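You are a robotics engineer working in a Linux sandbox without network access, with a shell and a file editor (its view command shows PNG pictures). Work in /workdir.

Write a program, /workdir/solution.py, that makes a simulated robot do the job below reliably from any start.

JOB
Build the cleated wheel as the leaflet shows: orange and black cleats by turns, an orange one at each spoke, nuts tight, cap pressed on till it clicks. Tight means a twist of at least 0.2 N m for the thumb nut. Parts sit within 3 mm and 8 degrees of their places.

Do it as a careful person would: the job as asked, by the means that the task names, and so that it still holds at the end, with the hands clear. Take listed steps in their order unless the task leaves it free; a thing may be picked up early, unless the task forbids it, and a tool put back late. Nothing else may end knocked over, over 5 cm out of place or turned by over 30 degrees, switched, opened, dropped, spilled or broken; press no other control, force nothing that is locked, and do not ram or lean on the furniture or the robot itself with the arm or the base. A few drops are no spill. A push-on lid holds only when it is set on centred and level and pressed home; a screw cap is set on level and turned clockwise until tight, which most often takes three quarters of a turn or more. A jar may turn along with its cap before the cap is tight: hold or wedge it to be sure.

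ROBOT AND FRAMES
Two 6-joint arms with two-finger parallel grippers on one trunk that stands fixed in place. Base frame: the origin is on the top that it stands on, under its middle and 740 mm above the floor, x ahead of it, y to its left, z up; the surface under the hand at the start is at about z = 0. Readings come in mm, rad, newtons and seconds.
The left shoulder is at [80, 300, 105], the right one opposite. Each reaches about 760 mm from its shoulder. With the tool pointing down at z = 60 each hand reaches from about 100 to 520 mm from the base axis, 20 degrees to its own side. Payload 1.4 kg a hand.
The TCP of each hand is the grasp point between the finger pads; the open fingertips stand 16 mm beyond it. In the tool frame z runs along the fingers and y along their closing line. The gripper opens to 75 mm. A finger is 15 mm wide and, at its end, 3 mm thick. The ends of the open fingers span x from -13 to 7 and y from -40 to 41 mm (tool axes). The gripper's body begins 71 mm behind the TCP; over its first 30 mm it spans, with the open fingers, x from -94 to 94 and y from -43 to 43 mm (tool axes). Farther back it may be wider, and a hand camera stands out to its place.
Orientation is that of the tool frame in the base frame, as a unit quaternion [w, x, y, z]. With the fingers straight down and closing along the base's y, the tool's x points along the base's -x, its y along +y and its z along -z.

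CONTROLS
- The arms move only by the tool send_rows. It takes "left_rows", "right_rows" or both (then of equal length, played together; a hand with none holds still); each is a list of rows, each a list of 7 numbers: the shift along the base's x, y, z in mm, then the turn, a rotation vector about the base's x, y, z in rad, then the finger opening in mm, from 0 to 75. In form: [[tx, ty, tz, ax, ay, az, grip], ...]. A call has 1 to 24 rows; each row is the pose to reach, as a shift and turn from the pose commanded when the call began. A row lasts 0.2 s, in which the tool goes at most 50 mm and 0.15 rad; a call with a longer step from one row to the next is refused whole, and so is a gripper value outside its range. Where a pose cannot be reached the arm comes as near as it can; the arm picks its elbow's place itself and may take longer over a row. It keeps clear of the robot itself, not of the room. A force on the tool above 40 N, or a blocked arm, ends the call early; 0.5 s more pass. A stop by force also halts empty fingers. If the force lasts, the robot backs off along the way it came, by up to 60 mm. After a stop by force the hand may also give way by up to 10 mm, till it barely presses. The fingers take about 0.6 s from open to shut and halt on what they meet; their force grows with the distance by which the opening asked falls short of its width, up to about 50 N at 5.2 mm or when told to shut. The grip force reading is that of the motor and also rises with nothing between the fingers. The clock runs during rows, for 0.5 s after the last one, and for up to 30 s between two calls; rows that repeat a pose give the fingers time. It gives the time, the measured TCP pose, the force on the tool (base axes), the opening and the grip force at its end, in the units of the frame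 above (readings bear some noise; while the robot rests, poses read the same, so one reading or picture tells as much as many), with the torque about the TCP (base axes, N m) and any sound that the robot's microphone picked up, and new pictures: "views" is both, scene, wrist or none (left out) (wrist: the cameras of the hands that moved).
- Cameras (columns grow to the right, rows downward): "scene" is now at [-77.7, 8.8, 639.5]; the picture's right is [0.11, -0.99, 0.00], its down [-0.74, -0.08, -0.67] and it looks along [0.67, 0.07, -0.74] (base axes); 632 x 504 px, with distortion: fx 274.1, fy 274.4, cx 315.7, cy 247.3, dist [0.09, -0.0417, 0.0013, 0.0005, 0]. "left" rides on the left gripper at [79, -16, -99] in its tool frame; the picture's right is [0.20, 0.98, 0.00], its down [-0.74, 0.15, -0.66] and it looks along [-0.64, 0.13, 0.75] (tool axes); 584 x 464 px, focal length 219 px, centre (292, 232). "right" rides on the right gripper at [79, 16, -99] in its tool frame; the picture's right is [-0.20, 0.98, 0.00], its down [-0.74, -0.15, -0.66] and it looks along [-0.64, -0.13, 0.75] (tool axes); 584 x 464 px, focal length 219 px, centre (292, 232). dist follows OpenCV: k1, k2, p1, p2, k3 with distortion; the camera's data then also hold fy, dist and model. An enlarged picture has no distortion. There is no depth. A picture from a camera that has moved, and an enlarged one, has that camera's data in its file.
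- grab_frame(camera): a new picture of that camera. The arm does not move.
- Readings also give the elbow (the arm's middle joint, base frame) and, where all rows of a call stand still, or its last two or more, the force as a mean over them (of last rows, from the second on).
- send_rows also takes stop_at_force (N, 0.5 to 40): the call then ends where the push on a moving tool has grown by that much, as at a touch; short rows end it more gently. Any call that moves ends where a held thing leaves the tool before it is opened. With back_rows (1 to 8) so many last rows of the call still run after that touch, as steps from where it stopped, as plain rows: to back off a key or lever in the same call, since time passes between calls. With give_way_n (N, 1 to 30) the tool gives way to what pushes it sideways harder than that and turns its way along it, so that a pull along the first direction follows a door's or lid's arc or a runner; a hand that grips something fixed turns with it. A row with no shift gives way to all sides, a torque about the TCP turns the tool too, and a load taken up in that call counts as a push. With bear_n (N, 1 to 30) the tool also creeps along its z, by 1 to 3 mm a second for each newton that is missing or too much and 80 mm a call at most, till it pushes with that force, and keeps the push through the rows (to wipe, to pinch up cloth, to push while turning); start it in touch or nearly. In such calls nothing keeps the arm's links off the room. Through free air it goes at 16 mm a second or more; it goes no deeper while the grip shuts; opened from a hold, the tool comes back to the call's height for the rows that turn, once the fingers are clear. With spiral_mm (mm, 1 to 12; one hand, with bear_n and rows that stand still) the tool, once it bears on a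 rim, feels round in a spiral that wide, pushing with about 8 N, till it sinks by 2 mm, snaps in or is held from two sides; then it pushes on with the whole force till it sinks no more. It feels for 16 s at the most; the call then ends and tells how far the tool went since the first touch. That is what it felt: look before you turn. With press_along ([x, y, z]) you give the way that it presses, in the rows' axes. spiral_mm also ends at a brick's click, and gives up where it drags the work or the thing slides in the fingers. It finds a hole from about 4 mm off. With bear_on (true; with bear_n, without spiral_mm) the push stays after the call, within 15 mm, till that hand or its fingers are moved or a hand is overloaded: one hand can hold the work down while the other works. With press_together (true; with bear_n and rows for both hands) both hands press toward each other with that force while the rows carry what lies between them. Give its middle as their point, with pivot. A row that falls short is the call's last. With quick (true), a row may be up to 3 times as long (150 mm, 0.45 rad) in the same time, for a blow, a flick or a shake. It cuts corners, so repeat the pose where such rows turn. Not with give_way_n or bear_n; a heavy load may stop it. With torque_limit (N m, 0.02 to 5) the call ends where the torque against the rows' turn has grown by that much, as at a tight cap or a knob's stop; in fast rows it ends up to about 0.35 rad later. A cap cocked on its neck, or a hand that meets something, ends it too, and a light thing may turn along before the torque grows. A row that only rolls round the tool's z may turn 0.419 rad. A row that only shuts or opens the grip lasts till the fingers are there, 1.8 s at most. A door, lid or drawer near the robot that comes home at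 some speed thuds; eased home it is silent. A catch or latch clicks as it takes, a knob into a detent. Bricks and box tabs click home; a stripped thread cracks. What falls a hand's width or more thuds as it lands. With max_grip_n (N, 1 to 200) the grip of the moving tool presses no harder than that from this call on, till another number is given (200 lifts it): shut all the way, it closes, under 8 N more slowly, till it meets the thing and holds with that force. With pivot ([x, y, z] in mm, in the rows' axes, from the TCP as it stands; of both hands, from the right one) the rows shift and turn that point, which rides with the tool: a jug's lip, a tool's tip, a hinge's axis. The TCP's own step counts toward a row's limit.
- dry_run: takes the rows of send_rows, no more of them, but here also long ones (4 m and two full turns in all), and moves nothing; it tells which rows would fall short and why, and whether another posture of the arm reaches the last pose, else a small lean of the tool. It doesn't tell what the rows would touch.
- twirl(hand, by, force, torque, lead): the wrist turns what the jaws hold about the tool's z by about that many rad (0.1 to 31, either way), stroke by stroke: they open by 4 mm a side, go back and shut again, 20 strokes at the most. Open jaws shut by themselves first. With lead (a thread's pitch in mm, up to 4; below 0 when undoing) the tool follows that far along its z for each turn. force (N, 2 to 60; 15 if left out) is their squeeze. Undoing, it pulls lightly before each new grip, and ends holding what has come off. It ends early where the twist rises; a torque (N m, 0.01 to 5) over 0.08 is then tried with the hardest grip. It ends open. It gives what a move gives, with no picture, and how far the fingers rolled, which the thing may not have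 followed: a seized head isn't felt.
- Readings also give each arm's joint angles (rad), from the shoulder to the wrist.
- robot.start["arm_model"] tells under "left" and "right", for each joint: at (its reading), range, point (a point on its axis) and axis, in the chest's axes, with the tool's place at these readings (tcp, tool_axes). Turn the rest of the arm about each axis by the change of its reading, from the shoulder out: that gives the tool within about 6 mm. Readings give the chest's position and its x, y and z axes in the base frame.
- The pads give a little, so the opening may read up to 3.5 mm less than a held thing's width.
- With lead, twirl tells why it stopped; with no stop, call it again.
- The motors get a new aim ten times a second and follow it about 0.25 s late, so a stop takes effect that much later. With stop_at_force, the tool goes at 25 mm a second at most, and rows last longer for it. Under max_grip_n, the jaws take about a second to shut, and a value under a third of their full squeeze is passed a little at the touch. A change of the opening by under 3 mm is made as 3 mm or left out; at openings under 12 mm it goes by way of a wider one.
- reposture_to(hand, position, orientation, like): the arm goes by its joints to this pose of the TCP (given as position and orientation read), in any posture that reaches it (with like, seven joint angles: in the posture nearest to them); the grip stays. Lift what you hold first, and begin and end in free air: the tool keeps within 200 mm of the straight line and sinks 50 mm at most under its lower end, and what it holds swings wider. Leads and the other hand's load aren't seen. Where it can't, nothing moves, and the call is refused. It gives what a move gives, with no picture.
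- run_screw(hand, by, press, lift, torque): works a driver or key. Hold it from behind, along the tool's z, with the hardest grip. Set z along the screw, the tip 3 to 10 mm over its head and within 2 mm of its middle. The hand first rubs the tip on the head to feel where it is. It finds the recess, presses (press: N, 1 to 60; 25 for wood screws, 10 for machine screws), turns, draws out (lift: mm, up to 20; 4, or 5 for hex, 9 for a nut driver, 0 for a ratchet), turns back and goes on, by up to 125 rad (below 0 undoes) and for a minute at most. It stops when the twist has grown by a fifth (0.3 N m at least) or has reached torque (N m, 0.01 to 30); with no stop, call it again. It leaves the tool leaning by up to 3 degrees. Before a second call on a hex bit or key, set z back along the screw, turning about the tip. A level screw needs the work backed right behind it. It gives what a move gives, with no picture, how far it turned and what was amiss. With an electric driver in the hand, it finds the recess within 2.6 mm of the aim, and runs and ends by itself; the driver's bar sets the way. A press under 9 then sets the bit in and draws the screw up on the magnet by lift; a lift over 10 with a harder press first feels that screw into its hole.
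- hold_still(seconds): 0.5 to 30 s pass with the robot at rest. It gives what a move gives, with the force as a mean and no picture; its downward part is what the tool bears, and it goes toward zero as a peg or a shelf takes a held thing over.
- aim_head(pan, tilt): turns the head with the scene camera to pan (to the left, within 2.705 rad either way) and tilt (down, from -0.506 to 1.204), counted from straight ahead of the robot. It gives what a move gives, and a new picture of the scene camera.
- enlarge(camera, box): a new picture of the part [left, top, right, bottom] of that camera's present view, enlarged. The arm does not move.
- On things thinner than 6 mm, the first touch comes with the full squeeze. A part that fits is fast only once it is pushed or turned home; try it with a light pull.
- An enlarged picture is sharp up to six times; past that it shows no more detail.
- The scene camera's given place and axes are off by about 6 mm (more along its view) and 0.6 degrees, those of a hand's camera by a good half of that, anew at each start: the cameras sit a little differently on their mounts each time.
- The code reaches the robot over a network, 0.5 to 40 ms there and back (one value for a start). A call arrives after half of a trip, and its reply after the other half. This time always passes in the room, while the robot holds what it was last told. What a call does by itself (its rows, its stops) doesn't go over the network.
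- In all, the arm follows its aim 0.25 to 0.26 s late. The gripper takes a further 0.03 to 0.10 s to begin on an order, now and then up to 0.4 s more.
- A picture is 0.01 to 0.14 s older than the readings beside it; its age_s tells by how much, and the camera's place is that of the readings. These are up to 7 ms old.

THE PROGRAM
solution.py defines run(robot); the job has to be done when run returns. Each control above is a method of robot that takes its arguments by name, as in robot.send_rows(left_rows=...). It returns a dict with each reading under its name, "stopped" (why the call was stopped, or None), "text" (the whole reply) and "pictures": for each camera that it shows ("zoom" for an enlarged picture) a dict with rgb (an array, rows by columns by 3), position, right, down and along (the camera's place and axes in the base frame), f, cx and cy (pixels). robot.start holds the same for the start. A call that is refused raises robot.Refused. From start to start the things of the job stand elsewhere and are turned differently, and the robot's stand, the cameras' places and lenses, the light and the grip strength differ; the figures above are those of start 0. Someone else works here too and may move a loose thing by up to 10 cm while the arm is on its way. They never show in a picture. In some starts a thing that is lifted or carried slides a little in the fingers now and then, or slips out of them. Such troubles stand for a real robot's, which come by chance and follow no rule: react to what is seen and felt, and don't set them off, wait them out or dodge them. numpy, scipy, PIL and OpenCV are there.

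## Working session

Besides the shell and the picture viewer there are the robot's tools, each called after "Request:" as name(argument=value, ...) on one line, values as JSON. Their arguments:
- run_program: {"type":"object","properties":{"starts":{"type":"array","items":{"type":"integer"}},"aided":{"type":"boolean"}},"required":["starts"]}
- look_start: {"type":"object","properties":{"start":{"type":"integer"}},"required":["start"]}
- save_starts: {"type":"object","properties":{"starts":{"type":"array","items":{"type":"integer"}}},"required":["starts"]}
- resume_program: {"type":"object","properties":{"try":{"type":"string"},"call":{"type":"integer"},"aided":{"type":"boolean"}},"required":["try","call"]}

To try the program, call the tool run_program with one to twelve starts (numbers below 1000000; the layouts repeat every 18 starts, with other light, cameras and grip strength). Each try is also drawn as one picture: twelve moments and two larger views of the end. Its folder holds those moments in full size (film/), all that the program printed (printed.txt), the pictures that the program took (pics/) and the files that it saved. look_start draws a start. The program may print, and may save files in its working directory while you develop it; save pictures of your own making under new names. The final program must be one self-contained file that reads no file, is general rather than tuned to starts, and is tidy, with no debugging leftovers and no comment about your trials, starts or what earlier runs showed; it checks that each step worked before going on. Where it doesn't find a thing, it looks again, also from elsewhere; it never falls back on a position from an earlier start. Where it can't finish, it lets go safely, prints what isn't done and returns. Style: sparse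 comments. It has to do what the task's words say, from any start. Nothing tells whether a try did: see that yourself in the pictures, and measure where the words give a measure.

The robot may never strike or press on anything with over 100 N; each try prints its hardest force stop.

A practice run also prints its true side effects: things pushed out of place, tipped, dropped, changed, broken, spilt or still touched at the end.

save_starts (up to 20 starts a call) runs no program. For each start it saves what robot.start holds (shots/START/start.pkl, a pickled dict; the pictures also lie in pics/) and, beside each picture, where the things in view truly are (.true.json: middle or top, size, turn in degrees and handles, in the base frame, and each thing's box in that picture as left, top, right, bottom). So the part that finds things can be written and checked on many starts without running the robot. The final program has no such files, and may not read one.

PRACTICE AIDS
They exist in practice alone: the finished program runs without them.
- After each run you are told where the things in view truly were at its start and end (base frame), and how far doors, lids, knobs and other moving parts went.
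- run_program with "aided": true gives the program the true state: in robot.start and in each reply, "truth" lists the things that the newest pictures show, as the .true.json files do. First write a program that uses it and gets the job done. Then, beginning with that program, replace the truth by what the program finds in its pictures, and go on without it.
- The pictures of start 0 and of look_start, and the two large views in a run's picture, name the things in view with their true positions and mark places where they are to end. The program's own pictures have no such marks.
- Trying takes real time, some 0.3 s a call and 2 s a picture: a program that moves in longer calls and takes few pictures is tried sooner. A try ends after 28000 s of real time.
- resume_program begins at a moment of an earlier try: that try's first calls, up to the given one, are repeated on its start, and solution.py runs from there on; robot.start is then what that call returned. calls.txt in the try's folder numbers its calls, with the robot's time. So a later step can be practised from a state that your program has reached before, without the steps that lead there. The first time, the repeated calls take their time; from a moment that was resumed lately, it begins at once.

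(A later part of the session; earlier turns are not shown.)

```bash
cd /workdir && cat p/2_*.py p/3_*.py
```

```text
# ---------------------------------------------------------------- the parts

CELL = 0.25
TIP = 14.5
THIRDS = np.radians([30, 150, 270])
STUDS = polar(48, THIRDS)
POCKETS = lattice((-75, -25, 25, 75), (-50, 0, 50))
DISC_TOP, STUD_TOP, SPINDLE_TOP = 34.0, 100.5, 119.5


class Holds:
    """Ways to put the fingers to a part: tool poses in the part's frame, with the width between the pads and a cost."""

    def __init__(self, poses=()):
        self.poses, self.widths, self.costs = np.reshape(poses, (-1, 4, 4)), np.zeros(len(poses)), np.zeros(len(poses))

    def add(self, point, width, yaws, tilts, pad=10.0, edge=0.0, cost=0.0):
        """The point comes to lie between the fingers, pad mm beyond the TCP and edge mm toward the camera."""
        yaw, tilt = lattice(yaws, np.radians(tilts)).T
        poses = shift(point) @ turn(Z, yaw) @ turn(Y, np.pi - tilt) @ shift((-edge, 0, -pad))
        self.poses = np.vstack([self.poses, poses])
        self.widths, self.costs = np.r_[self.widths, 0 * yaw + width], np.r_[self.costs, 0 * yaw + cost]


class Shape:
    """A kind of part: edges to fit, a height field that hides them, colours to find it by, solids to keep clear of."""

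    def __init__(self, name, reach, pitch, middle=(0, 0, 0), turns=1):
        self.name, self.reach, self.pitch, self.turns = name, reach, pitch, turns
        self.middle, self.symmetry, self.big = np.array(middle, float), turn(Z, angles(turns)), reach > 50
        axis = np.arange(-reach, reach + CELL, CELL, dtype='f4')
        self.x, self.y = axis[:, None], axis[None]
        self.low = np.full((len(axis), len(axis)), 1e3, 'f4')
        self.high = -self.low
        self.span = (0, 0)
        self.edges = np.zeros((0, 7))
        self.tubes, self.fillets, self.colours, self.solids = [], [], [], []
        self.grips, self.pushes, self.weight = Holds(), Holds(), 0.3
        self.rests = [shift(-self.middle * (1, 1, 0))]

    def fill(self, mask, low, high):
        mask = cv2.erode(mask.astype('u1'), np.ones((3, 3), 'u1'), borderValue=0) > 0
        self.low = np.where(mask, np.minimum(self.low, low + CELL), self.low).astype('f4')
        self.high = np.where(mask, np.maximum(self.high, high - CELL), self.high).astype('f4')
        self.span = (self.low.min(), self.high.max())

    def within(self, r, at=(0, 0)):
        return np.hypot(self.x - at[0], self.y - at[1]) < r

    def inside(self, outline):
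        corners = np.round((np.array(outline)[:, ::-1] + self.reach) / CELL).astype('i4')
        return cv2.fillPoly(np.zeros(self.low.shape, 'u1'), [corners], 1) > 0

    def add(self, P, D, bright):
        """bright is 1 or -1 where the picture is brighter left or right of the edge, seen from above."""
        self.edges = np.vstack([self.edges, np.c_[P, np.broadcast_to(D, P.shape), np.full(len(P), bright)]])

    def line(self, a, b, bright=0):
        a, b = np.array(a, float), np.array(b, float)
        length = norm(b - a)
        n = max(1, int(length / self.pitch + 0.37))
        trim = min(0.6 / length, 0.4)
        self.add(a + np.outer(trim + (1 - 2 * trim) * (np.arange(n) + 0.5) / n, b - a), unit(b - a), bright)

    def outline(self, corners, z, bright=0):
        for a, b in zip(corners[:-1], corners[1:]):
            self.line((*a, z), (*b, z), bright)

    def ring(self, r, z, at=(0, 0), bright=0):
        a = angles(max(10, int(2 * np.pi * r / self.pitch)))
        self.add(np.c_[polar(r, a) + at, 0 * a + z], np.c_[-np.sin(a), np.cos(a), 0 * a], bright)

    def tube(self, r, low, high, at=(0, 0)):
        n = max(1, int((high - low) / self.pitch + 0.37))
        self.tubes += [(*at, low + (high - low) * (i + 0.5) / n, r) for i in range(n)]

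    def fillet(self, a, b, normal, other, r):
        """The edge from a to b between two faces, rounded off with radius r."""
        a, b, n = np.array(a), np.array(b), max(1, int(norm(np.subtract(b, a)) / self.pitch - 0.5))
        inset = r * (normal + other) / (1 + normal @ other)
        self.fillets += [(*(a + (b - a) * (i + 1) / (n + 1) - inset), *unit(b - a), *(inset / r), r) for i in range(n)]

    def solid(self, low, high, r=0, half=(0, 0), at=(0, 0), lean=0.0):
        self.solids.append((turn(Y, lean) @ shift((*at, (low + high) / 2)), (*half, (high - low) / 2, r)))

    def pressed_at(self, point, width):
        """Leaning fingertips touch with their outer corners."""
        yaws = angles(24)[:24 // self.turns]
        self.pushes.add(point, width, yaws, [0], TIP)
        self.pushes.add(point, width, yaws, (12, 20, 30), TIP, edge=5.2, cost=0.5)

    def lies(self, attitude):
        """Adds a way to rest on the table."""
        T = attitude @ shift(-self.middle)
        self.rests.append(up(-apply(T, self.corners)[:, 2].min()) @ T)

    def samples(self, eye):
        """Points, directions and polarities of the edges as they look from the eye."""
        tubes, fillets = np.reshape(self.tubes, (-1, 4)), np.reshape(self.fillets, (-1, 10))
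        out = eye[:2] - tubes[:, :2]
        toward = np.arctan2(out[:, 1], out[:, 0])
        swing = np.arccos(np.minimum(tubes[:, 3] / norm(out, axis=1), 1))
        rest = np.tile([0, 0, 1, 0], (len(tubes), 1))
        sides = [np.c_[tubes[:, :2] + polar(tubes[:, 3], toward + s * swing), tubes[:, 2], rest] for s in (1, -1)]
        axis, along, corner, r = np.split(fillets, (3, 6, 9), axis=1)
        grazing = unit(np.cross(along, axis - eye))
        lean = (grazing * corner).sum(1, keepdims=True)
        crest = np.where(abs(lean) > 1, grazing * np.sign(lean), unit(corner))
        return np.vstack([self.edges, *sides, np.c_[axis + r * crest, along, 0 * r]])

    def holds(self, P):
        i = np.clip(((P[..., :2] + self.reach) / CELL + 0.5).astype(int), 0, len(self.x) - 1)
        return (P[..., 2] > self.low[i[..., 0], i[..., 1]]) & (P[..., 2] < self.high[i[..., 0], i[..., 1]])

    def hides(self, P, eye):
        ray = unit(eye - P) + 1e-9
        bounds = np.array([[-self.reach, -self.reach, self.span[0]], [self.reach, self.reach, self.span[1]]])
        cuts = (bounds[:, None] - P) / ray
        near = np.maximum(cuts.min(0).max(1), 0.6)
        far = np.minimum(cuts.max(0).min(1), norm(eye - P, axis=1))
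        hidden = far > near
        t = near[hidden, None] + np.outer((far - near)[hidden], np.linspace(0, 1, 60) ** 1.4)
        hidden[hidden] = self.holds(P[hidden, None] + t[..., None] * ray[hidden, None]).any(1)
        return hidden

    def rims(self):
        """For each solid, points round its upper and lower rim."""
        outlines = [circle(r, 16) if r else box(x, y)[:4] for _, (x, y, z, r) in self.solids]
        return [apply(T, np.vstack([level(rim, -size[2]), level(rim, size[2])]))
                for (T, size), rim in zip(self.solids, outlines)]

    def corners(self):
        return np.vstack(self.rims)

    def body(self):
        """Points spread through the part's inside."""
        P = RANDOM.uniform(self.corners.min(0), self.corners.max(0), (8000, 3))
        P = P[self.holds(P[:, None] + 0.5 * np.r_[np.eye(3), -np.eye(3)]).all(1)]
        chosen, gaps = [], norm(P - self.middle, axis=1)
        for _ in range(70):
            chosen.append(P[gaps.argmax()])
            gaps = np.minimum(gaps, norm(P - chosen[-1], axis=1))
        return np.array(chosen)


def both_ways(*values):
    return np.r_[values, np.negative(values)]


def stand_shape():
    s = Shape('stand', 76, 3, (0, 0, 50))
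    s.outline(box(69.6, 69.6), 7.9)
    s.outline(box(69.6, 69.6), 1)
    s.fill(s.inside(box(69.6, 69.6)), 0, 7.9)
    for bolt in box(59.07, 59.07)[:4]:
        s.outline(polar(5.3, np.radians(np.arange(30, 391, 60))) + bolt, 10.2, 1)
    s.ring(75.7, DISC_TOP, bright=1)
    s.ring(75.8, 29)
    s.fill(s.within(75.7), 29, DISC_TOP)
    s.ring(19, 77.5)
    s.ring(17, 79.5)
    s.fill(s.within(17), 0, 79.5)
    s.pitch = 2
    posts = [(19, DISC_TOP, 77.5, (0, 0)), (4.9, 79.5, SPINDLE_TOP - 1.5, (0, 0))]
    for r, low, high, at in posts + [(3, DISC_TOP, STUD_TOP - 1.5, at) for at in STUDS]:
        s.ring(r, low, at)
        s.tube(r, low, high, at)
        s.fill(s.within(r, at), 0, high)
        s.solid(0, high + 2, r, at=at)
    s.ring(3.9, SPINDLE_TOP)
    for at in STUDS:
        s.ring(1.87, STUD_TOP, at)
    s.solid(0, 10, half=(70, 70))
    s.solid(0, DISC_TOP, 76)
    s.colours = [('pale', 34, np.vstack([circle(35), circle(62)])), ('not pale', 34, circle(88)),
                 ('blue', 8, np.vstack([box(66, 50)[:4], box(50, 66)[:4], box(66, 66)[:4]]))]
    return s


def drum_shape():
    s = Shape('drum', 76, 3.5, (0, 0, 23), 3)
    half = np.array([(65.4, 6.38), (70.7, 6.38), (70.7, 3.43)])
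    arc = polar(74.93, np.linspace(0.0458, np.pi / 6 - 0.0458, 5))
    segment = np.vstack([half, arc, turned(half[::-1] * (1, -1), np.pi / 6)])
    wall = s.within(65.7) & ~s.within(61.85) | s.within(26) & ~s.within(19.45)
    for a in angles(12):
        outline = turned(segment, a)
        wall |= s.inside(outline)
        s.outline(outline, 46, 1)
        s.outline(turned([(65.4, -4), (65.4, 4)], a), 46, 1)
        s.outline(outline[3:8], 0)
        for corner in outline[[3, 7]]:
            s.line((*corner, 3), (*corner, 43))
        s.solids.append((turn(Z, a) @ shift((68, 0, 23)), (7, 20, 23, 0)))
    s.fill(wall, 0, 46)
    s.ring(61.85, 46, bright=-1)
    s.ring(26, 45.7, bright=1)
    s.ring(19.45, 45.7, bright=-1)
    s.pitch = 2
    for a, at in zip(THIRDS, STUDS):
        s.ring(3.4, 27.7, at, -1)
        s.ring(8, 27.7, at, 1)
        for side in ([(27, -3), (40, -3)], [(40, 3), (27, 3)]):
            s.outline(turned(side, a), 27.7, 1)
        s.fill((s.within(8, at) | s.inside(turned(box(19, 3) + (44, 0), a))) & ~s.within(3.4, at), 0, 27.7)
    s.solid(0, 46, 26)
    s.solid(0, 28, 62)
    s.colours = [('pale', 46, circle(68)), ('pale', 46, circle(22)), ('not pale', 46, circle(92)),
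                 ('not pale', 40, np.vstack([polar(40, THIRDS + a) for a in (0.7, 1.05, 1.4)]))]
    s.grips.add((0, 0, 40), 52, angles(36)[:12], (0, 10, 20, 28, 35), pad=8)
    s.pressed_at((0, 0, 46), 42)
    s.weight = 2.5
    return s


def cleat_shape(name, length, colour, dip):
    s = Shape(name, 26, 1.5, (length / 2, 0, 22.5))
    half = np.array([(0, -6), (4, -6), (4, -3), (10, -3), (10, -7), (length, -3.5)])
    outline = np.vstack([half, half[::-1] * (1, -1), half[:1]])
    faces = unit(np.cross(level(np.diff(outline, axis=0), 0), Z))
    for a, b, face in zip(outline, outline[1:], faces):
        s.fillet((*a, 45), (*b, 45), face, Z, 0.8)
        s.fillet((*a, 0), (*b, 0), face, -Z, 0.8)
    s.pitch = 2.5
    for k in (0, 1, 4, 5, 6, 7, 10, 11):
        s.fillet((*outline[k], 0), (*outline[k], 45), faces[k - 1], faces[k], 0.8)
    s.fill(cv2.erode(s.inside(outline).astype('u1'), None), 0.2, 44.8)
    s.solid(0, 45, half=(5, 7), at=(5, 0))
    s.solid(0, 45, half=(length / 2, 3.5), at=(length / 2, 0))
    s.colours = [(colour, 45, [(2, -3), (2, 3), (7, 0), (13, -3), (13, 3), (length - 3, 0)])]
    s.symmetry = shift(s.middle) @ turn(X, angles(2)) @ shift(-s.middle)
    s.grips.add((10, 0, 37), 14, angles(2), range(-20, 41, 10))
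    s.grips.add((length / 2, 0, 37), length, both_ways(np.pi / 2), range(-20, 41, 10), cost=0.25)
    for z, tilts in ((36, both_ways(48, 54, 60)), (24, both_ways(75, 90))):
        s.grips.add((10, 0, z), 14, angles(2), tilts, pad=11, cost=0.5)
        s.grips.add((length / 2, 0, z), length, both_ways(*np.pi / 2 + np.array([0, dip, -dip])), tilts, pad=11, cost=0.5)
    s.pressed_at((7, 0, 45), 0)
    s.lies(turn(Y, dip) @ turn(X, np.pi / 2))
    return s


def rack_shape():
    s = Shape('cleat holder', 103, 4, (0, 0, 10))
    s.outline(box(99.6, 74.8), 4)
    s.solid(0, 4, half=(100, 75))
    for at in POCKETS:
        outer, inner = box(15.9, 10.9) + at, box(13.5, 8) + at
        s.outline(outer, 12.7, 1)
        s.outline(inner, 12.7, -1)
        s.fill(s.inside(outer) & ~s.inside(inner), 4, 12.7)
    s.solid(0, 13, half=(91, 61))
    s.colours = [('orange', 38, POCKETS[:6]), ('dark', 38, POCKETS[6:]),
                 ('not table', 4, lattice((-94, -50, 0, 50, 94), (-68, -25, 25, 68))),
                 ('not dark', 4, lattice((-50, 0, 50), (-68, -25, 25, 68)))]
    return s


def plate_shape():
    s = Shape('clamp plate', 77, 3, (0, 0, 4), 3)
    disc = s.within(76) & ~s.within(14.43)
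    for r, z in ((76, 4), (76, 0.3), (18.9, 15.5), (14.43, 15.5), (14.43, 0.3)):
        s.ring(r, z)
    windows = polar(-45.7, THIRDS)
    for r, at in [(14.15, at) for at in windows] + [(3.7, at) for at in STUDS]:
        s.ring(r, 4, at)
        s.ring(r, 0.3, at)
        disc &= ~s.within(r, at)
    s.fill(disc, 0, 4)
    s.fill(disc & s.within(18.9), 0, 15.5)
    s.solid(0, 4, 76)
    s.solid(0, 16, 19)
    s.colours = [('blue', 4, circle(68)), ('blue', 4, circle(27)), ('not blue', 4, circle(86)),
                 ('not blue', 4, np.vstack([circle(7, 6) + at for at in windows]))]
    s.grips.add((0, 0, 11.5), 38, angles(36)[:12], (0, 10, 20, 28, 35, 42), pad=11)
    s.pressed_at((0, 0, 16), 30)
    s.weight = 1.6
    return s


def round_shape(name, steps, rings, colours, pitch=1.5):
    """A turned part from its steps (radius, low, high) and the rings (radius, height, bright) that show on it."""
    s = Shape(name, steps[-1][0] + 1, pitch, (0, 0, steps[-1][2] / 2), 24)
    for r, low, high in steps:
        s.tube(r, low + 1, high - 1)
        s.fill(s.within(r), low, high - 1)
        s.solid(low, high, r)
    for r, z, bright in rings:
        s.ring(r, z, bright=bright)
    s.colours = colours
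    s.lies(turn(Y, np.pi / 2))
    return s


def leaflet_shape():
    s = Shape('leaflet', 1, 1)
    s.solid(0, 300, half=(3, 212), lean=0.52)
    s.solid(0, 200, half=(50, 212), at=(165, 0))
    across = np.linspace(-200, 200, 21)
    s.colours = [('pale', 8, lattice([5], across)), ('pale', 100, lattice([57], across)),
                 ('table', 0, lattice([-12], across)), ('not pale', 8, lattice([0, 15], (-235, -225, 225, 235)))]
    return s


def finger_shape():
    """In these axes x is the tool's x, y runs along the finger and z out from its pad."""
    s = Shape('finger', 72, 2)
    inner = [(5.9, 14.1), (-5, 13.9), (-20, 0.4), (-35, -17.9), (-47.3, -32.2), (-55.2, -42.3)]
    inner = [(x, y, 0.046 * (12.5 - y)) for x, y in inner]
    outer = [inner[0], (5.8, 14.1, 2.9), (5.5, -12.4, 7.8), (6, -49.1, 22.7)]
    for a, b in [*zip(inner, inner[1:]), *zip(outer, outer[1:])]:
        s.line(a, b)
    face = s.inside([corner[:2] for corner in inner] + [(-60, -70), (6, -70)])
    s.fill(face, 0.046 * (12.5 - s.y), np.interp(s.y, (-49, -12.4, 14), (22.7, 7.8, 2.9)))
    return s


def mount_shape():
    s = Shape('robot', 1, 1)
    s.solid(0, 30, 52)
    s.solid(0, 520, 36)
    s.solid(520, 700, 36)
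    for y in (-300, 300):
        s.solid(0, 10, half=(40, 102), at=(60, y))
        s.solid(0, 140, 48, at=(60, y))
    return s


STAND, DRUM, RACK, PLATE = stand_shape(), drum_shape(), rack_shape(), plate_shape()
LEAFLET, FINGER, MOUNT = leaflet_shape(), finger_shape(), mount_shape()
ORANGE, BLACK = cleat_shape('orange cleat', 25, 'orange', 0.23), cleat_shape('black cleat', 19, 'black', -0.1)
NUT = round_shape('thumb nut', [(7.8, 0, 16), (12.8, 15, 25)],
                  [(12.35, 25, 0), (3.1, 25, 0), (12.8, 15, 0), (7.8, 0.5, 0), (3.5, 0, 0)],
                  [('brass', 24, circle(8)), ('not brass', 24, circle(32))])
BEARING = round_shape('bearing', [(14, 0, 13), (18, 12.5, 22)],
                      [(18, 21, 0), (13.4, 22, -1), (8, 22, 1), (5.3, 21, -1), (18, 12.5, 0), (14, 0.5, 0), (6, 0, 0)],
                      [('drab', 22, np.vstack([circle(7), circle(11), circle(14)])), ('table', 16, circle(36))], 2)
CAP = round_shape('cap', [(12.82, 0, 16)], [(10.05, 16, 0), (12.82, 12.3, 0), (12.82, 0.5, 0), (6, 0, 0)],
                  [('red', 15, circle(7)), ('not red', 15, circle(30))])
FROM_ABOVE, FROM_BELOW = (0, 10, 20, 28, 35, *both_ways(42, 45, 48, 90)), (180, *both_ways(132, 135, 138))
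NUT.grips.add((0, 0, 20), 26, [0], FROM_ABOVE)
NUT.grips.add((0, 0, 6), 16, [0], FROM_BELOW)
BEARING.grips.add((0, 0, 18), 36, [0], FROM_ABOVE, pad=11)
BEARING.grips.add((0, 0, 4), 28, [0], FROM_BELOW, pad=11)
CAP.grips.add((0, 0, 9), 26, [0], FROM_ABOVE, pad=11)
CAP.grips.add((0, 0, 5), 26, [0], FROM_BELOW, pad=11)
BEARING.pressed_at((0, 0, 22), 24)
CAP.pressed_at((0, 0, 16), 8)
# ---------------------------------------------------------------- pictures

TABLE_COLOUR = (110, 140, 132)
GRID_STEP = 4
GRID = np.stack(np.meshgrid(np.arange(-500, 900, GRID_STEP), np.arange(-900, 900, GRID_STEP), 0, indexing='ij'), -1)[:, :, 0]


class View:
    """A picture without distortion, and its pinhole. gain evens out the camera's brightness and colour cast."""

    def __init__(self, picture, gain=None):
        rgb = np.ascontiguousarray(picture['rgb'], 'u1')
        self.f = float(picture['f'])
        self.centre = np.array([picture['cx'], picture['cy']]) - 0.5
        self.size = np.array(rgb.shape[1::-1])
        self.lens = np.array([[self.f, 0, self.centre[0]], [0, self.f, self.centre[1]], [0, 0, 1]])
        self.distortion = np.array(picture.get('dist', np.zeros(5)), float)
        if self.distortion.any():
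            rgb = cv2.undistort(rgb, self.lens, self.distortion)
        if gain is None:
            red, green, blue = rgb.transpose(2, 0, 1)
            table = rgb[(green > 1.1 * red) & (green > 0.9 * blue) & (green > 50)]
            gain = TABLE_COLOUR / np.median(table, 0) if len(table) > 500 else np.ones(3)
        self.gain = gain
        self.rgb = (rgb * gain).astype('f4')
        u, _, v = np.linalg.svd(np.array([picture['right'], picture['down'], picture['along']]).T)
        self.given = pose(u @ v, picture['position'])
        self.tone = np.sqrt(self.rgb + 10) * 10
        self.blurs, self.maps, self.masks = {}, {}, {}

    def pixel(self, P):
        return self.f * P[..., :2] / np.maximum(P[..., 2:], 1.0) + self.centre

    def shows(self, P, margin=4):
        uv = self.pixel(P)
        return (P[..., 2] > 1) & (uv > margin).all(-1) & (uv < self.size - 1 - margin).all(-1)

    def blurred(self, sigma):
        if sigma not in self.blurs:
            self.blurs[sigma] = cv2.GaussianBlur(self.tone, (0, 0), sigma)
        return self.blurs[sigma]

    def mask(self, colour):
        if not self.masks:
            rgb = cv2.GaussianBlur(self.rgb, (0, 0), 0.6)
            h, s, v = cv2.split(cv2.cvtColor(rgb, cv2.COLOR_RGB2HSV))
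            table = (abs(h - 160) < 32) & (s > 0.08) & (s < 0.42) & (v > 55)
            self.masks = {'table': table,
                          'orange': (abs(h - 23) < 11) & (s > 0.5) & (v > 25),
                          'brass': (abs(h - 56) < 23) & (s > 0.46) & (v > 20),
                          'red': (abs(h - 178) > 165) & (s > 0.45) & (v > 35),
                          'blue': (abs(h - 218) < 22) & (s > 0.22) & (v > 30),
                          'pale': (s < 0.36) & (v > 115) & ((h < 90) | (s < 0.06)),
                          'dark': v < 68,
                          'black': (v < 60) & (np.ptp(rgb, axis=2) < 12),
                          'drab': ~table & ((s < 0.4) | (v < 45))}
        return ~self.masks[colour[4:]] if colour.startswith('not ') else self.masks[colour]

    def steps(self, uv, normal, bright, span):
        """The four best steps of colour on each sample's normal: offsets in pixels and strengths up to 1."""
        stride = int(2 ** np.clip(np.floor(np.log2(span / 10)), 0, 3))
        n = int(span / stride) + 3
        s = np.arange(-n, n + 1) * stride
        line = uv[:, None] + s[:, None] * normal[:, None]
        side = stride * normal[:, None, ::-1] * (1, -1)
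        lines = [cv2.remap(self.blurred(0.7 * stride), (line + k * side).astype('f4'), None, cv2.INTER_LINEAR,
                           borderMode=cv2.BORDER_REPLICATE) for k in range(-2, 3)]
        profile = sum(lines) / 5
        slope = profile[:, 2:] - profile[:, :-2]
        size = norm(slope, axis=2)
        a, b, c = size[:, :-2], size[:, 1:-1], size[:, 2:]
        good = (b > a) & (b >= c) & (bright[:, None] * slope[:, 1:-1].sum(2) >= 0)
        good &= norm((lines[3] - lines[1])[:, 2:-2], axis=2) < 0.5 * b + 1.5
        offset = s[2:-2] + stride * 0.5 * (a - c) / np.minimum(a - 2 * b + c, -1e-6)
        strength = good * b ** 3 / (b ** 3 + 7.0 ** 3) * (0.6 + 0.4 * np.tanh(b / 30))
        best = np.argsort(-strength, axis=1)[:, :4]
        return np.take_along_axis(offset * good, best, 1), np.take_along_axis(strength, best, 1)

    def edge_maps(self, scale):
        """Nearness to an edge for each of eight directions of its normal, in cells of scale pixels."""
        if not self.maps:
            gx, gy = (cv2.Sobel(self.blurred(1.2), -1, *way) / 4 for way in ((1, 0), (0, 1)))
            xx, yy, xy = (np.einsum('ijk,ijk->ij', a, b) for a, b in ((gx, gx), (gy, gy), (gx, gy)))
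            angle = np.arctan2(2 * xy, xx - yy)
            strength = (xx + yy) ** 1.5 / ((xx + yy) ** 1.5 + 5.0 ** 3)
            self.maps[0] = [(strength * np.maximum(np.cos(angle - float(a)), 0) ** 2).astype('f4') for a in angles(8)]
        if scale not in self.maps:
            cell = np.ones((scale + 1, scale + 1), 'u1')
            maps = np.array([cv2.GaussianBlur(cv2.dilate(m, cell)[::scale, ::scale], (0, 0), 0.8) for m in self.maps[0]])
            self.maps[scale] = maps - 0.5 * maps.mean(0)
        return self.maps[scale]

    def rate(self, edges, poses, blur):
        """How well the edges lie on the picture's, within about blur pixels, at each of many poses."""
        edges = edges[::len(edges) // 200 + 1].astype('f4')
        scale = int(2 ** np.clip(np.round(np.log2(blur)), 1, 4))
        scores = []
        for T in np.array_split(poses.astype('f4'), len(poses) // 500 + 1):
            R = T[:, :3, :3].swapaxes(1, 2)
            P = edges[:, :3] @ R + T[:, None, :3, 3]
            n = normals(P, edges[:, 3:6] @ R)
            k = np.round(np.arctan2(n[..., 1], n[..., 0]) * 8 / np.pi).astype(int) % 8
            uv = (np.clip(self.pixel(P) + scale / 2, 0, self.size - 1) / scale).astype(int)
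            scores.append((self.edge_maps(scale)[k, uv[..., 1], uv[..., 0]] * self.shows(P)).mean(1))
        return np.concatenate(scores)

    def fit(self, edges, T, x, prior, widths):
        """Changes x till the edges at T @ twist(x) lie on the picture's, searching ever narrower widths in mm.

        prior is the information on x about zero. Gives x, the picture's information on it and each edge's support.
        """
        x = np.array(x, float)
        for width in widths:
            near = T @ twist(x + 1e-5 * np.eye(7, 6, -1))
            P = apply(near, edges[:, :3])
            uv, n = self.pixel(P), normals(P[0], edges[:, 3:6] @ near[0, :3, :3].T)
            J = ((uv[1:] - uv[0]) * n).sum(2).T / 1e-5
            sigma = max(width * self.f / max(np.median(P[0, :, 2]), 30), 0.8)
            offset, strength = self.steps(uv[0], n, edges[:, 6], 2.5 * sigma)
            first = x
            for _ in range(4):
                gap = offset - (J @ (x - first))[:, None]
                w = strength * np.exp(-0.5 * (gap / sigma) ** 2)
                support = w.max(1)
                w = w * w / np.maximum(support[:, None], 1e-9)
                w /= (w.sum(1, keepdims=True) + 0.25) * sigma ** 2 * (1 + len(edges) / 60)
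                info = J.T @ (w.sum(1)[:, None] * J)
                x = x + solve(info + prior, J.T @ (w * gap).sum(1) - prior @ x)
        return x, info, support


def normals(P, D):
    """Picture normals of edges given in camera axes, pointing to their left."""
    along = unit(D[..., :2] * P[..., 2:] - P[..., :2] * D[..., 2:])
    return np.stack([along[..., 1], -along[..., 0]], -1)


def overhead(view, camera, mask, z):
    """A mask of the picture as it falls on the level plane at height z."""
    uv = view.pixel(apply(inv(camera), (GRID + z * Z).reshape(-1, 3))).reshape(*GRID.shape[:2], 2)
    return cv2.remap(mask.astype('f4'), np.clip(uv, -9, 9999).astype('f4'), None, cv2.INTER_LINEAR)


def spots(view, camera, colours, yaws, open_view, count):
    """The poses on the table at which the picture is most like a pattern of colours, best first."""
    masks = [np.where(open_view, view.mask(colour), 0.7 * colour.startswith(('not', 'table'))) for colour, _, _ in colours]
    layers = [overhead(view, camera, mask, z) for mask, (_, z, _) in zip(masks, colours)]
    best, best_yaw = np.zeros((2, *GRID.shape[:2]))
    for yaw in yaws:
        score = 1
        for layer, (_, _, points) in zip(layers, colours):
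            cells = np.round(turned(points, yaw) / GRID_STEP).astype(int)
            half = abs(cells).max()
            kernel = np.zeros((2 * half + 1, 2 * half + 1), 'f4')
            np.add.at(kernel, tuple((cells + half).T), 1 / len(cells))
            score = score * cv2.filter2D(layer, -1, kernel, borderType=cv2.BORDER_CONSTANT)
        best_yaw[score > best] = yaw
        best = np.maximum(best, score)
    found = []
    while len(found) < count and best.max() > 0.2:
        i = cheapest(-best)
        found.append(shift(GRID[i]) @ turn(Z, best_yaw[i]))
        best[norm(GRID - GRID[i], axis=2) < 20 + norm(colours[0][2], axis=1).max()] = 0
    return found


def climb(shape, poses, silhouettes):
    """Shifts and turns each pose till the shape lies within the silhouettes, given as view, camera and mask."""
    maps = [sum(cv2.GaussianBlur(mask.astype('f4'), (0, 0), sigma) for sigma in (1, 4, 16)) / 3 for _, _, mask in silhouettes]
    body, poses = shape.body - shape.middle, poses @ shift(shape.middle)
    for size in np.geomspace(14, 0.6, 36):
        steps = RANDOM.normal(0, size * np.repeat([1, 0.7 / shape.reach], 3), (len(poses), 8, 6))
        steps[:, 0] = 0
        trials = poses[:, None] @ twist(steps)
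        score = 0
        for (view, camera, _), soft in zip(silhouettes, maps):
            uv = view.pixel(apply(inv(camera) @ trials, body)).reshape(-1, len(body), 2)
            score = score + cv2.remap(soft, np.clip(uv, -9, 9999).astype('f4'), None, cv2.INTER_LINEAR).mean(1).reshape(-1, 8)
        poses = trials[np.arange(len(poses)), score.argmax(1)]
    return poses[np.argsort(-score.max(1))] @ shift(-shape.middle)
```

```bash
cd /workdir && cat p/4_*.py p/5_*.py p/6_*.py
```

```text
# ---------------------------------------------------------------- what is believed

def covariance(sigma):
    """sigma holds a deviation for each axis, or independent deviations as rows."""
    rows = np.diag(sigma) if np.ndim(sigma) == 1 else sigma
    return rows.T @ rows


class Belief:
    """The state and covariance of the Kalman filter. Poses are functions of the state."""

    def __init__(self):
        self.x, self.P = np.zeros(0), np.zeros((0, 0))

    def add(self, sigma):
        block = slice(len(self.x), len(self.x) + len(sigma))
        self.x, self.P = np.pad(self.x, (0, len(sigma))), np.pad(self.P, (0, len(sigma)))
        self.blur(block, sigma)
        return block

    def blur(self, block, sigma):
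        self.P[block, block] += covariance(sigma)

    def fade(self, block, keep, sigma):
        self.x[block] *= keep
        self.P[block] *= keep
        self.P[:, block] *= keep
        self.blur(block, np.sqrt(1 - keep ** 2) * np.array(sigma))

    def slope(self, function):
        T = function(self.x + 1e-5 * np.eye(len(self.x) + 1, len(self.x), -1))
        return T[0], untwist(inv(T[0]) @ T[1:]).T / 1e-5

    def spread(self, function):
        T, J = self.slope(function)
        return T, J @ self.P @ J.T

    def update(self, function, measured, noise, extra=0):
        before = self.x
        for _ in range(3):
            T, J = self.slope(function)
            gain = solve(J @ self.P @ J.T + noise, J @ self.P).T
            self.x = before + gain @ (untwist(inv(T) @ measured) + extra + J @ (self.x - before))
        rest = np.eye(len(before)) - gain @ J
        self.P = rest @ self.P @ rest.T + gain @ noise @ gain.T


class Frame:
    """An uncertain pose, in the base frame or riding on a parent."""

    def __init__(self, belief, T, sigma, parent=None):
        self.belief, self.block = belief, belief.add(sigma)
        self.local, self.parent = T, parent

    def at(self, x=None):
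        x = self.belief.x if x is None else x
        T = self.local @ twist(x[..., self.block])
        return self.parent.at(x) @ T if self.parent else T

    def seen_from(self, other):
        return lambda x=None: inv(other.at(x)) @ self.at(x)

    def blur(self, sigma):
        self.belief.blur(self.block, sigma)

    def put(self, T, sigma, parent=None):
        self.local, self.parent = T, parent
        self.belief.fade(self.block, 0, sigma)

    def attach(self, parent, sigma, symmetry=np.eye(4)):
        belief = self.belief
        self.local, J = belief.slope(lambda x: self.seen_from(parent)(x) @ symmetry)
        self.parent = parent
        belief.x[self.block] = 0
        belief.P[self.block] = J @ belief.P
        belief.P[:, self.block] = belief.P @ J.T
        self.blur(sigma)


class Part(Frame):
    def __init__(self, belief, shape):
        super().__init__(belief, np.eye(4), np.zeros(6))
        self.shape, self.found, self.lost, self.seat = shape, False, False, None

    def lose(self):
        self.put(self.at(), np.zeros(6))
        self.found, self.lost, self.seat = False, True, None

    def in_own_axes(self, sigma):
        return np.diag(sigma) @ np.kron(np.eye(2), self.at()[:3, :3])

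    def middle(self):
        return apply(self.at(), self.shape.middle)[0]


class Eye(Frame):
    def __init__(self, robot, belief, name, sigma, arm=None):
        self.robot, self.name = robot, name
        self.first = View(robot.start['pictures'][name])
        super().__init__(belief, inv(arm.at()) @ self.first.given if arm else self.first.given, sigma, arm)

    def whole(self):
        return View(self.robot.grab_frame(camera=self.name)['pictures'][self.name], self.first.gain)

    def zoom(self, point, radius):
        full = self.first
        P = apply(inv(self.at()), point)
        uv = cv2.projectPoints(P, np.zeros(3), np.zeros(3), full.lens, full.distortion)[0].ravel()
        half = full.size / 2 * np.clip(2 * radius * full.f * norm(P) / P[0, 2] ** 2 / full.size[1], 1 / 6, 1)
        uv = np.clip(uv, half, full.size - half)
        reply = self.robot.enlarge(camera=self.name, box=[int(v) for v in np.round([*(uv - half), *(uv + half)])])
        return View(reply['pictures']['zoom'], full.gain)
# ---------------------------------------------------------------- the arms

LOW = np.array([-2.583, -1.536, 0.035, -1.536, 0.035, -2.059])
HIGH = np.array([3.019, 2.059, 3.054, 1.536, 3.107, 2.059])
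STIFFNESS = np.array([80, 80, 80, 10, 10, 10]) * 1000.0
FRICTION = np.array([6.5, 9, 8.5, 6, 7, 6]) / 1000
BACKLASH = 0.0025
SLACK = [0.6] * 3 + [0.0025] * 3
TCP_FROM_WRIST = np.array([44, 0, 166.3])
FINGER_BALLS = np.array([(3.5, 1.5, 13.5, 2.5), (-3.5, 1.5, 13.5, 2.5), (3, 2.5, 2, 3), (-6, 2.5, 2, 3), (-15, 2.5, 2, 3),
                         (1, 4, -14, 4.5), (-13, 4, -14, 4.5), (-27, 4, -14, 4.5), (-2, 8, -33, 8), (-22, 8, -33, 8),
                         (-41, 8, -33, 8), (-6, 12, -55, 13), (-28, 12, -55, 13), (-50, 12, -55, 13)])
HAND_BALLS = np.vstack([lattice((-78, -45, -12), (-27, 0, 27), [-87], [17]),
                        [(-44, 0, -125, 38), (-44, 0, -170, 38), (20, 0, -125, 14), (45, 0, -118, 14), (84, 0, -106, 30)]])


class Arm:
    """An arm with soft joints. Its angles and poses are the true ones, as far as the belief knows them."""

    def __init__(self, robot, belief, name):
        self.robot, self.belief, self.name = robot, belief, name
        self.sign = 1 if name == 'right' else -1
        self.base = np.array([60, -300 * self.sign, 105])
        self.offsets, self.slack = belief.add([0.02] * 6 + [0.0015]), belief.add(SLACK)
        self.reply, self.q, self.play, self.snapped = {}, None, 0.0, False
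        self.read(robot.start)
        self.aim = self.chain(self.q)[-1]
        self.sag, self.opening, self.held = np.zeros(6), 75.0, None
        self.eye = Eye(robot, belief, name, [3.5] * 3 + [0.005] * 3, self)

    def chain(self, q):
        """The frames of the six joints, each turning about its own axis in axes(), and of the tool."""
        steps = [self.base, (20, 0, 0), (0, 0, 264), (245, 0, 60), (74, 0, 0), (0, 0, 0)]
        turns = np.moveaxis(q - np.array([0, 0, 1, 0, 1, 0]) * np.pi / 2, -1, 0)
        links = [shift(step) @ turn(axis, angle) for step, axis, angle in zip(steps, self.axes(), turns)]
        return list(itertools.accumulate(links + [turn(Y, np.pi / 2) @ shift(TCP_FROM_WRIST)], np.matmul))

    def axes(self):
        return [Z * self.sign, Y, Y, Y, -Z * self.sign, X * self.sign]

    def solve(self, T):
        """The joint angles for tool poses and the room left to the joints' ends, below zero where out of reach."""
        R = T[..., :3, :3]
        x, y, z = np.moveaxis(T[..., :3, 3] - R @ TCP_FROM_WRIST - self.base, -1, 0)
        azimuth = np.arctan2(y, x)
        M = turn(Z, -azimuth) @ T @ turn(Y, -np.pi / 2)
        pitch = np.arctan2(-M[..., 2, 0], M[..., 0, 0])
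        yaw, roll = np.arcsin(np.clip(M[..., 1, 0], -1, 1)), np.arctan2(-M[..., 1, 2], M[..., 1, 1])
        r, h = np.hypot(x, y) - 20 - 74 * np.cos(pitch), z + 74 * np.sin(pitch)
        upper, fore, span = 264, np.hypot(245, 60), np.clip(np.hypot(r, h), 20, 516)
        shoulder = np.arctan2(r, h) - np.arccos((upper ** 2 + span ** 2 - fore ** 2) / (2 * upper * span))
        bend = np.arccos((span ** 2 - upper ** 2 - fore ** 2) / (2 * upper * fore))
        elbow = bend + np.arctan2(60, 245)
        q = np.stack([azimuth * self.sign, shoulder, elbow, pitch - shoulder - elbow + np.pi / 2,
                      np.pi / 2 - yaw * self.sign, roll * self.sign], -1)
        as_read = q - self.belief.x[self.offsets][:6]
        return q, np.minimum(np.minimum(as_read - LOW, HIGH - as_read).min(-1), bend - 0.3)

    def leans(self, T, point=None):
        """A tool pose leaned outward about a point by more and more, which lets the arm reach higher and farther."""
        point = T[:3, 3] if point is None else point
        return shift(point) @ turn(unit(np.cross(point - self.base, Z)), np.arange(0, 1.2, 0.03)) @ shift(-point) @ T

    def reach(self, T):
        q, room = self.solve(self.leans(T))
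        if room.max() <= 0.012:
            raise Trouble(f'the {self.name} arm cannot reach')
        return q[np.argmax(room > 0.012)]

    def joints(self, x=None):
        offsets = (self.belief.x if x is None else x)[..., self.offsets]
        return self.q + offsets[..., :6] - np.eye(6)[0] * self.play * (BACKLASH + offsets[..., 6:])

    def at(self, x=None):
        x = self.belief.x if x is None else x
        return self.chain(self.joints(x))[-1] @ twist(x[..., self.slack])

    def balls(self, q, opening):
        """Centres and radii of balls that cover the fingers, the hand, the forearm and, last, the upper arm."""
        frames = self.chain(q)
        finger = FINGER_BALLS[:, :3] + np.multiply.outer(opening, Y / 2)[..., None, :]
        shoulder, elbow, wrist = (frames[k][..., None, :3, 3] for k in (1, 2, 3))
        share = np.linspace(0, 0.8, 5)[:, None]
        centres = [apply(frames[-1], P) for P in (finger, finger * (1, -1, 1), HAND_BALLS[:, :3])]
        centres += [wrist + share * (elbow - wrist), elbow + share * (shoulder - elbow)]
        return np.concatenate(centres, -2), np.r_[FINGER_BALLS[:, 3], FINGER_BALLS[:, 3], HAND_BALLS[:, 3], [42] * 10]

    def fingers(self):
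        gap = self.reading('opening') / 2
        return [pose(np.array([X, Z, side * Y]).T, side * gap * Y) for side in (1, -1)]

    def reading(self, name):
        return np.array(self.reply[f'{self.name}_{name}'], float)

    def read(self, reply):
        self.reply.update({key: value for key, value in reply.items() if key != 'pictures'})
        self.snapped |= 'snap' in reply['text']
        rounded = self.chain(np.delete(self.reading('joint angles'), 2))[-1]
        q = self.solve(pose(rounded[:3, :3], self.reading('position')))[0]
        if self.q is not None:
            self.play = np.clip(self.play + (q - self.q)[0] / BACKLASH, -1, 1)
            self.belief.fade(self.slack, 0.985 * np.exp(-norm(q - self.q)), SLACK)
        self.q = q

    def send(self, poses, **options):
        poses = list(poses)
        while poses:
            rows, last = [], self.aim
            while poses and len(rows) < 20:
                step = np.r_[(poses[0] - last)[:3, 3], rotvec(poses[0][:3, :3] @ last[:3, :3].T)]
                pieces = max(1, np.ceil(max(norm(step[:3]) / 48, norm(step[3:]) / (0.4 if options.get('quick') else 0.125))))
                last = pose(rot(step[3:] / pieces) @ last[:3, :3], last[:3, 3] + step[:3] / pieces)
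                poses = poses[1:] if pieces == 1 else poses
                rows.append([*(last - self.aim)[:3, 3], *rotvec(last[:3, :3] @ self.aim[:3, :3].T), self.opening])
            reply = self.robot.send_rows(**{f'{self.name}_rows': np.array(rows).tolist()}, **options)
            self.read(reply)
            self.aim = last
            if reply['stopped'] or 'out of reach' in reply['text']:
                self.resume()
                raise Trouble(f"the {self.name} arm stopped: {reply['stopped'] or 'out of reach'}")

    def yielding(self, q, force, moment=(0, 0, 0)):
        """How far the joints give under a force and moment on the TCP."""
        frames = self.chain(q)
        return np.array([(F[:3, :3] @ axis) @ (np.cross((frames[-1] - F)[:3, 3], force) + 1000 * np.array(moment))
                         for F, axis in zip(frames, self.axes())]) / STIFFNESS

    def droop(self, q, push=0):
        return self.sag + self.yielding(q, Z * ((self.held.shape.weight if self.held else 0) - push))

    def resume(self):
        """After a stop the robot has changed the commanded pose; this makes it a known one again."""
        for rise in (0, 20, 50):
            aim = self.chain(self.reach(up(rise) @ self.chain(self.q + self.sag)[-1]))[-1]
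            quaternion = np.roll(Rotation.from_matrix(aim[:3, :3]).as_quat(), 1)
            try:
                self.read(self.robot.reposture_to(hand=self.name, position=aim[:3, 3].tolist(), orientation=quaternion.tolist(),
                                                  like=self.reading('joint angles').tolist()))
                self.aim = aim
                return
            except self.robot.Refused as e:
                self.note('REFUSED', e)
                self.aim = self.chain(self.q - self.yielding(self.q, self.reading('contact_force'), self.reading('moment')))[-1]

    def follow(self, waypoints, speed=200, push=None, rate=0.55):
        """Moves through joint waypoints, leading each joint by its friction. push is a downward force, in touch."""
        start = self.joints()
        q = dense([start, *waypoints], 12)
        T = self.chain(q)[-1]
        steps = untwist(inv(T[:-1]) @ T[1:])
        rows = np.r_[0, np.cumsum(5 * np.maximum(norm(steps[:, :3], axis=1) / speed, norm(steps[:, 3:], axis=1) / rate) + 1e-9)]
        n = np.arange(int(rows[-1]) + 3)
        pace = np.cumsum(np.minimum(np.minimum(n, n[::-1]) + 1, 3))
        q = np.array([np.interp(pace / pace[-1] * rows[-1], rows, joint) for joint in q.T]).T
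        way = np.clip(np.diff(q, axis=0, prepend=[start]) / 1e-4, -1, 1)
        self.send(self.chain(q - self.belief.x[self.offsets][:6] + self.droop(q[-1], push or 0) + FRICTION * way)[-1], quick=rate > 0.6)
        if push is None:
            self.sag = np.clip(self.sag + 0.12 * np.clip(q[-1] - self.joints(), -0.02, 0.02), -0.06, 0.06)

    def glide(self, T, speed=80, push=None):
        """Moves the tool to a pose in a straight line."""
        here = self.at()
        way = untwist(inv(here) @ T)
        shares = np.linspace(0, 1, int(norm(way[:3]) / 10) + 2)[1:]
        unslack = inv(twist(self.belief.x[self.slack]))
        self.follow([self.reach(here @ twist(share * way) @ unslack) for share in shares], speed, push)

    def creep(self, T, point, tolerance):
        """Edges the tool toward a pose till a point of it is within the tolerance sideways.

        Every command lands a little off, so each joint is led up to its breakaway in small steps.
        """
        unslack = inv(twist(self.belief.x[self.slack]))
        lead = np.zeros(6)
        for _ in range(8):
            here = self.at()
            gap = (apply(T, point) - apply(here, point))[0]
            if norm(gap[:2]) < tolerance and abs(gap[2]) < 2.5:
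                break
            step = self.solve(shift(gap * (1, 1, abs(gap[2]) > 2)) @ here @ unslack)[0] - self.joints()
            way = np.sign(step) * (abs(step) > tolerance / 600)
            lead = np.where(lead * way > 0, lead + 0.15 * way, 0.45 * way)
            self.send([self.chain(self.q + self.droop(self.q) + 0.6 * step + lead * FRICTION)[-1]])

    def bear(self, q, force):
        """Pushes straight down on what the tool touches at the joint readings q."""
        goal = self.chain(q + self.sag - self.yielding(q, force * Z))[-1]
        self.send(self.aim @ twist(np.outer(np.linspace(0.2, 1, 5), untwist(inv(self.aim) @ goal))))

    def holding(self):
        return self.held.seen_from(self)()

    def carry(self, T, speed=80, push=None):
        self.glide(T @ inv(self.holding()), speed, push)

    def grip(self, opening, force=200):
        self.opening = float(np.clip(opening, 0, 75))
        self.send([self.aim] * 3, max_grip_n=force)
# ---------------------------------------------------------------- finding and measuring

SHAPES = [LEAFLET, STAND, DRUM, RACK, PLATE, BEARING, CAP] + [NUT] * 3 + [ORANGE] * 6 + [BLACK] * 6
SPOTTED = [5, 5, 0.4, 0.002, 0.002, 0.08]
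SEEN = 0.36
PICTURE_NOISE = np.diag(np.square([0.1] * 3 + [0.001] * 3))


class Scene:
    """The arms, the cameras and everything on the table."""

    def __init__(self, robot):
        self.robot, self.belief = robot, Belief()
        self.arms = [Arm(robot, self.belief, name) for name in ('left', 'right')]
        self.head = Eye(robot, self.belief, 'scene', [5, 5, 10] + [0.01] * 3)
        self.parts = [Part(self.belief, shape) for shape in SHAPES]
        self.leaflet, self.stand, self.drum, self.rack, self.plate, self.bearing, self.cap = self.parts[:7]
        self.nuts, self.cleats = self.parts[7:10], self.parts[10:]
        for cleat, (x, y) in zip(self.cleats, POCKETS):
            cleat.put(shift((x - cleat.shape.middle[0], y, 4)), [1.5, 0.7, 0.3, 0.003, 0.003, 0.02], self.rack)
        for arm in self.arms:
            self.measure_fingers(arm, arm.eye.first)
        self.table, self.table_half = self.find_table(self.head.first)

    def find_table(self, view):
        seen = overhead(view, self.head.at(), view.mask('table'), 0) > 0.5
        seen = cv2.morphologyEx(seen.astype('u1'), cv2.MORPH_OPEN, np.ones((5, 5), 'u1')) > 0
        centre, size, angle = cv2.minAreaRect(GRID[seen][:, :2].astype('f4'))
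        return shift((*centre, 0)) @ turn(Z, np.radians(angle)), np.array(size) / 2

    def measure_fingers(self, arm, view):
        edges = np.vstack([np.c_[apply(T, FINGER.edges[:, :3]), FINGER.edges[:, 3:6] @ T[:3, :3].T, FINGER.edges[:, 6]]
                           for T in arm.fingers()])
        tool = lambda x: inv(arm.eye.at(x)) @ arm.at(x)
        T, S = self.belief.spread(tool)
        fits = [view.fit(edges, T, x, inv(S), (5, 4, 3, 2, 1, 0.5)) for x in [np.zeros(6), *self.guesses(view, edges, T, S)]]
        x, info, _ = max(fits, key=lambda fit: fit[2].mean())
        self.absorb(tool, T, x, info, inv(S))

    def absorb(self, function, T, x, info, prior, scale_error=0.0):
        noise = inv(info + 1e-3 * prior)
        depth = np.r_[inv(T)[:3, 3] * scale_error, 0, 0, 0]
        self.belief.update(function, T @ twist(x), noise + PICTURE_NOISE + np.outer(depth, depth), noise @ prior @ x)

    def in_sight(self, view, eye, P, skip=None):
        """Which of the points are in the picture with nothing in front of them."""
        camera = eye.at()
        seen = view.shows(apply(inv(camera), P))
        blockers = [(part.shape, part.at()) for part in self.parts if part.found and part is not skip]
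        for arm in self.arms:
            blockers += [(FINGER, arm.at() @ T) for T in arm.fingers()]
            centres, radii = arm.balls(arm.joints(), arm.reading('opening'))
            big = (radii > 13) & (norm(centres - camera[:3, 3], axis=1) > 80)
            ray, centres = P - camera[:3, 3], centres[big] - camera[:3, 3]
            share = np.clip(ray @ centres.T / (ray * ray).sum(1)[:, None], 0, 1)
            seen &= (norm(share[..., None] * ray[:, None] - centres, axis=2) > radii[big]).all(1)
        for shape, T in blockers:
            seen[seen] = ~shape.hides(apply(inv(T), P[seen]), (inv(T) @ camera)[:3, 3])
        return seen

    @staticmethod
    def guesses(view, edges, T, S, count=3):
        """Searches the poses T @ twist(x) that the covariance S allows, from coarse to fine."""
        P = apply(T @ twist(1e-5 * np.eye(7, 6, -1)), edges[:, :3])
        uv = view.pixel(P)
        J = ((uv[1:] - uv[0]) * normals(P[0], edges[:, 3:6] @ T[:3, :3].T)).sum(2) / 1e-5
        M = J @ J.T / len(edges)
        sway = np.sqrt(abs(np.linalg.eigvals(M @ S)))
        blur = next((b for b in (2, 4, 8) if np.prod(np.maximum(1, 2.5 * sway / b)) < 800), 16)
        n = int(np.clip(3 * np.prod(np.maximum(1, 2.5 * sway / blur)), 200, 5000))
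        x = RANDOM.multivariate_normal(np.zeros(6), S, n) * RANDOM.uniform(0.3, 1.1, (n, 1))
        while True:
            score = view.rate(edges, T @ twist(x), blur) - 0.004 * (x @ inv(S) * x).sum(1)
            best = []
            for _ in range(count):
                best.append(x[score.argmax()])
                score[((x - best[-1]) @ M * (x - best[-1])).sum(1) < 2 * blur ** 2] = -np.inf
            if blur <= 4:
                return best
            x = np.repeat(best, 150, 0) + RANDOM.multivariate_normal(np.zeros(6), inv(inv(S) + 3 * M / blur ** 2), 150 * count)
            blur //= 2

    def match(self, view, eye, part, loose=np.zeros(6)):
        """Fits a part near its believed pose. Gives the share of its edges that are seen, and the fit."""
        shape = part.shape
        T, S = self.belief.spread(part.seen_from(eye))
        S = 3 * S + covariance(loose) + 4 * PICTURE_NOISE
        edges = shape.samples(inv(T)[:3, 3])
        edges = edges[~shape.hides(edges[:, :3], inv(T)[:3, 3])]
        shown = self.in_sight(view, eye, apply(part.at(), edges[:, :3]), part)
        if shown.sum() < max(20, 0.12 * len(edges)):
            return 0.0, None
        edges, prior = edges[shown], inv(S)
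        pixel = T[2, 3] / view.f
        fits = [view.fit(edges, T, x, prior, (4 * pixel, 2.5 * pixel)) for x in self.guesses(view, edges, T, S)]
        x = max(fits, key=lambda fit: fit[2].mean() - 0.004 * fit[0] @ prior @ fit[0])[0]
        x, info, support = view.fit(edges, T, x, prior, (max(1.5 * pixel, 0.4), max(pixel, 0.3), max(pixel, 0.25)))
        P = apply(part.at() @ twist(x), shape.body)
        P = P[self.in_sight(view, eye, P, part)]
        u, v = np.round(view.pixel(apply(inv(eye.at()), P))).astype(int).T
        coloured = view.mask(shape.colours[0][0])[v, u].mean() if len(P) > 5 and not shape.big else 1
        self.coloured = coloured
        return support.mean() * min(1, coloured / (0.3 if shape is BEARING else 0.6)), (T, x, info, prior)

    def measure(self, view, eye, part, loose=None):
        """Updates the belief from a part in a picture and gives its support, or zero where it is not seen.

        loose is how far it may have been moved unnoticed.
        """
        support, fit = self.match(view, eye, part)
        if loose is not None:
            moved_support, moved_fit = self.match(view, eye, part, loose)
            if moved_support > max(support + 0.05, SEEN):
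                part.blur(loose)
                support, fit = moved_support, moved_fit
        if support <= SEEN:
            return 0.0
        self.absorb(part.seen_from(eye), *fit, 0.002 if part.shape.big else 0.04)
        return support

    def frame(self, eye, part, margin=8):
        T, S = self.belief.spread(part.seen_from(eye))
        radius = norm(part.shape.corners - part.shape.middle, axis=1).max()
        return eye.zoom(part.middle(), 0.9 * radius + margin + 2 * np.sqrt(S.diagonal()[:3].max()))

    def look(self, eye, part, loose=None):
        return self.measure(self.frame(eye, part, 8 if loose is None else 8 + 2 * abs(loose).max()), eye, part, loose)

    def open_view(self, view, eye, blank, on_table=True):
        """The pixels that show neither the robot nor the found parts of the shapes to blank."""
        to_camera, camera = inv(eye.at()), inv(self.table) @ eye.at()
        pixels = np.stack(np.meshgrid(*map(np.arange, view.size)), -1)
        rays = np.dstack([(pixels - view.centre) / view.f, np.ones(pixels.shape[:2])]) @ camera[:3, :3].T
        hits = camera[:2, 3] + rays[..., :2] * (camera[2, 3] - 20) / np.maximum(-rays[..., 2:], 1e-3)
        mask = ((abs(hits) < self.table_half).all(2) | (not on_table)).astype('u1')
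        parts = sorted((part for part in self.parts if part.found), key=lambda part: part.middle()[2])
        for shape, T in [(part.shape, part.at()) for part in parts] + [(MOUNT, np.eye(4))]:
            for rim in shape.rims:
                P = apply(to_camera @ T, rim)
                if P[:, 2].min() > 10 and shape in (*blank, MOUNT, PLATE):
                    hull, value = cv2.convexHull(np.round(view.pixel(P)).astype('i4')), int(shape not in (*blank, MOUNT))
                    cv2.polylines(cv2.fillConvexPoly(mask, hull, value), [hull], True, value, int(5 * view.f / P[0, 2]) + 1)
        for arm in self.arms:
            centres, radii = arm.balls(arm.joints(), arm.reading('opening'))
            for P, r in zip(apply(to_camera, centres), radii):
                if P[2] > r + 20:
                    cv2.circle(mask, view.pixel(P).astype(int).tolist(), int(view.f * max(r, 10) / P[2]), 0, -1)
        return mask > 0

    def find(self, part, eye, view):
        """Looks for a part that stands on the table by its colours and confirms it by its edges."""
        shape, part.found = part.shape, False
        open_view = self.open_view(view, eye, SHAPES, shape is not LEAFLET)
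        for T in spots(view, eye.at(), shape.colours, angles(72)[:72 // shape.turns], open_view, 2):
            sigma = np.multiply(SPOTTED, [2, 2, 1, 1, 1, shape.big])
            part.put(T, sigma)
            if shape is not LEAFLET:
                close = self.frame(eye, part, 15)
                poses = T @ turn(Z, {STAND: angles(4), DRUM: angles(24)[:8]}.get(shape, [0]))
                self.choose(part, poses, sigma, [(close, eye)])
                if not self.measure(close, eye, part) or self.taken(part):
                    continue
            for found in [part] + [cleat for cleat in self.cleats if cleat.parent is part]:
                found.found = True
            return True
        return False

    def choose(self, part, poses, sigma, views):
        """Puts the part at that one of the poses near which it fits the views best."""
        supports = []
        for T in poses:
            part.put(T, sigma)
            supports.append(sum(self.match(view, eye, part)[0] for view, eye in views))
        part.put(poses[np.argmax(supports)], sigma)

    def taken(self, part):
        """Whether a part was mistaken for another one that is known to be there."""
        return any(other.found and not other.shape.big and norm(other.middle() - part.middle()) < 15 for other in self.parts)
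```

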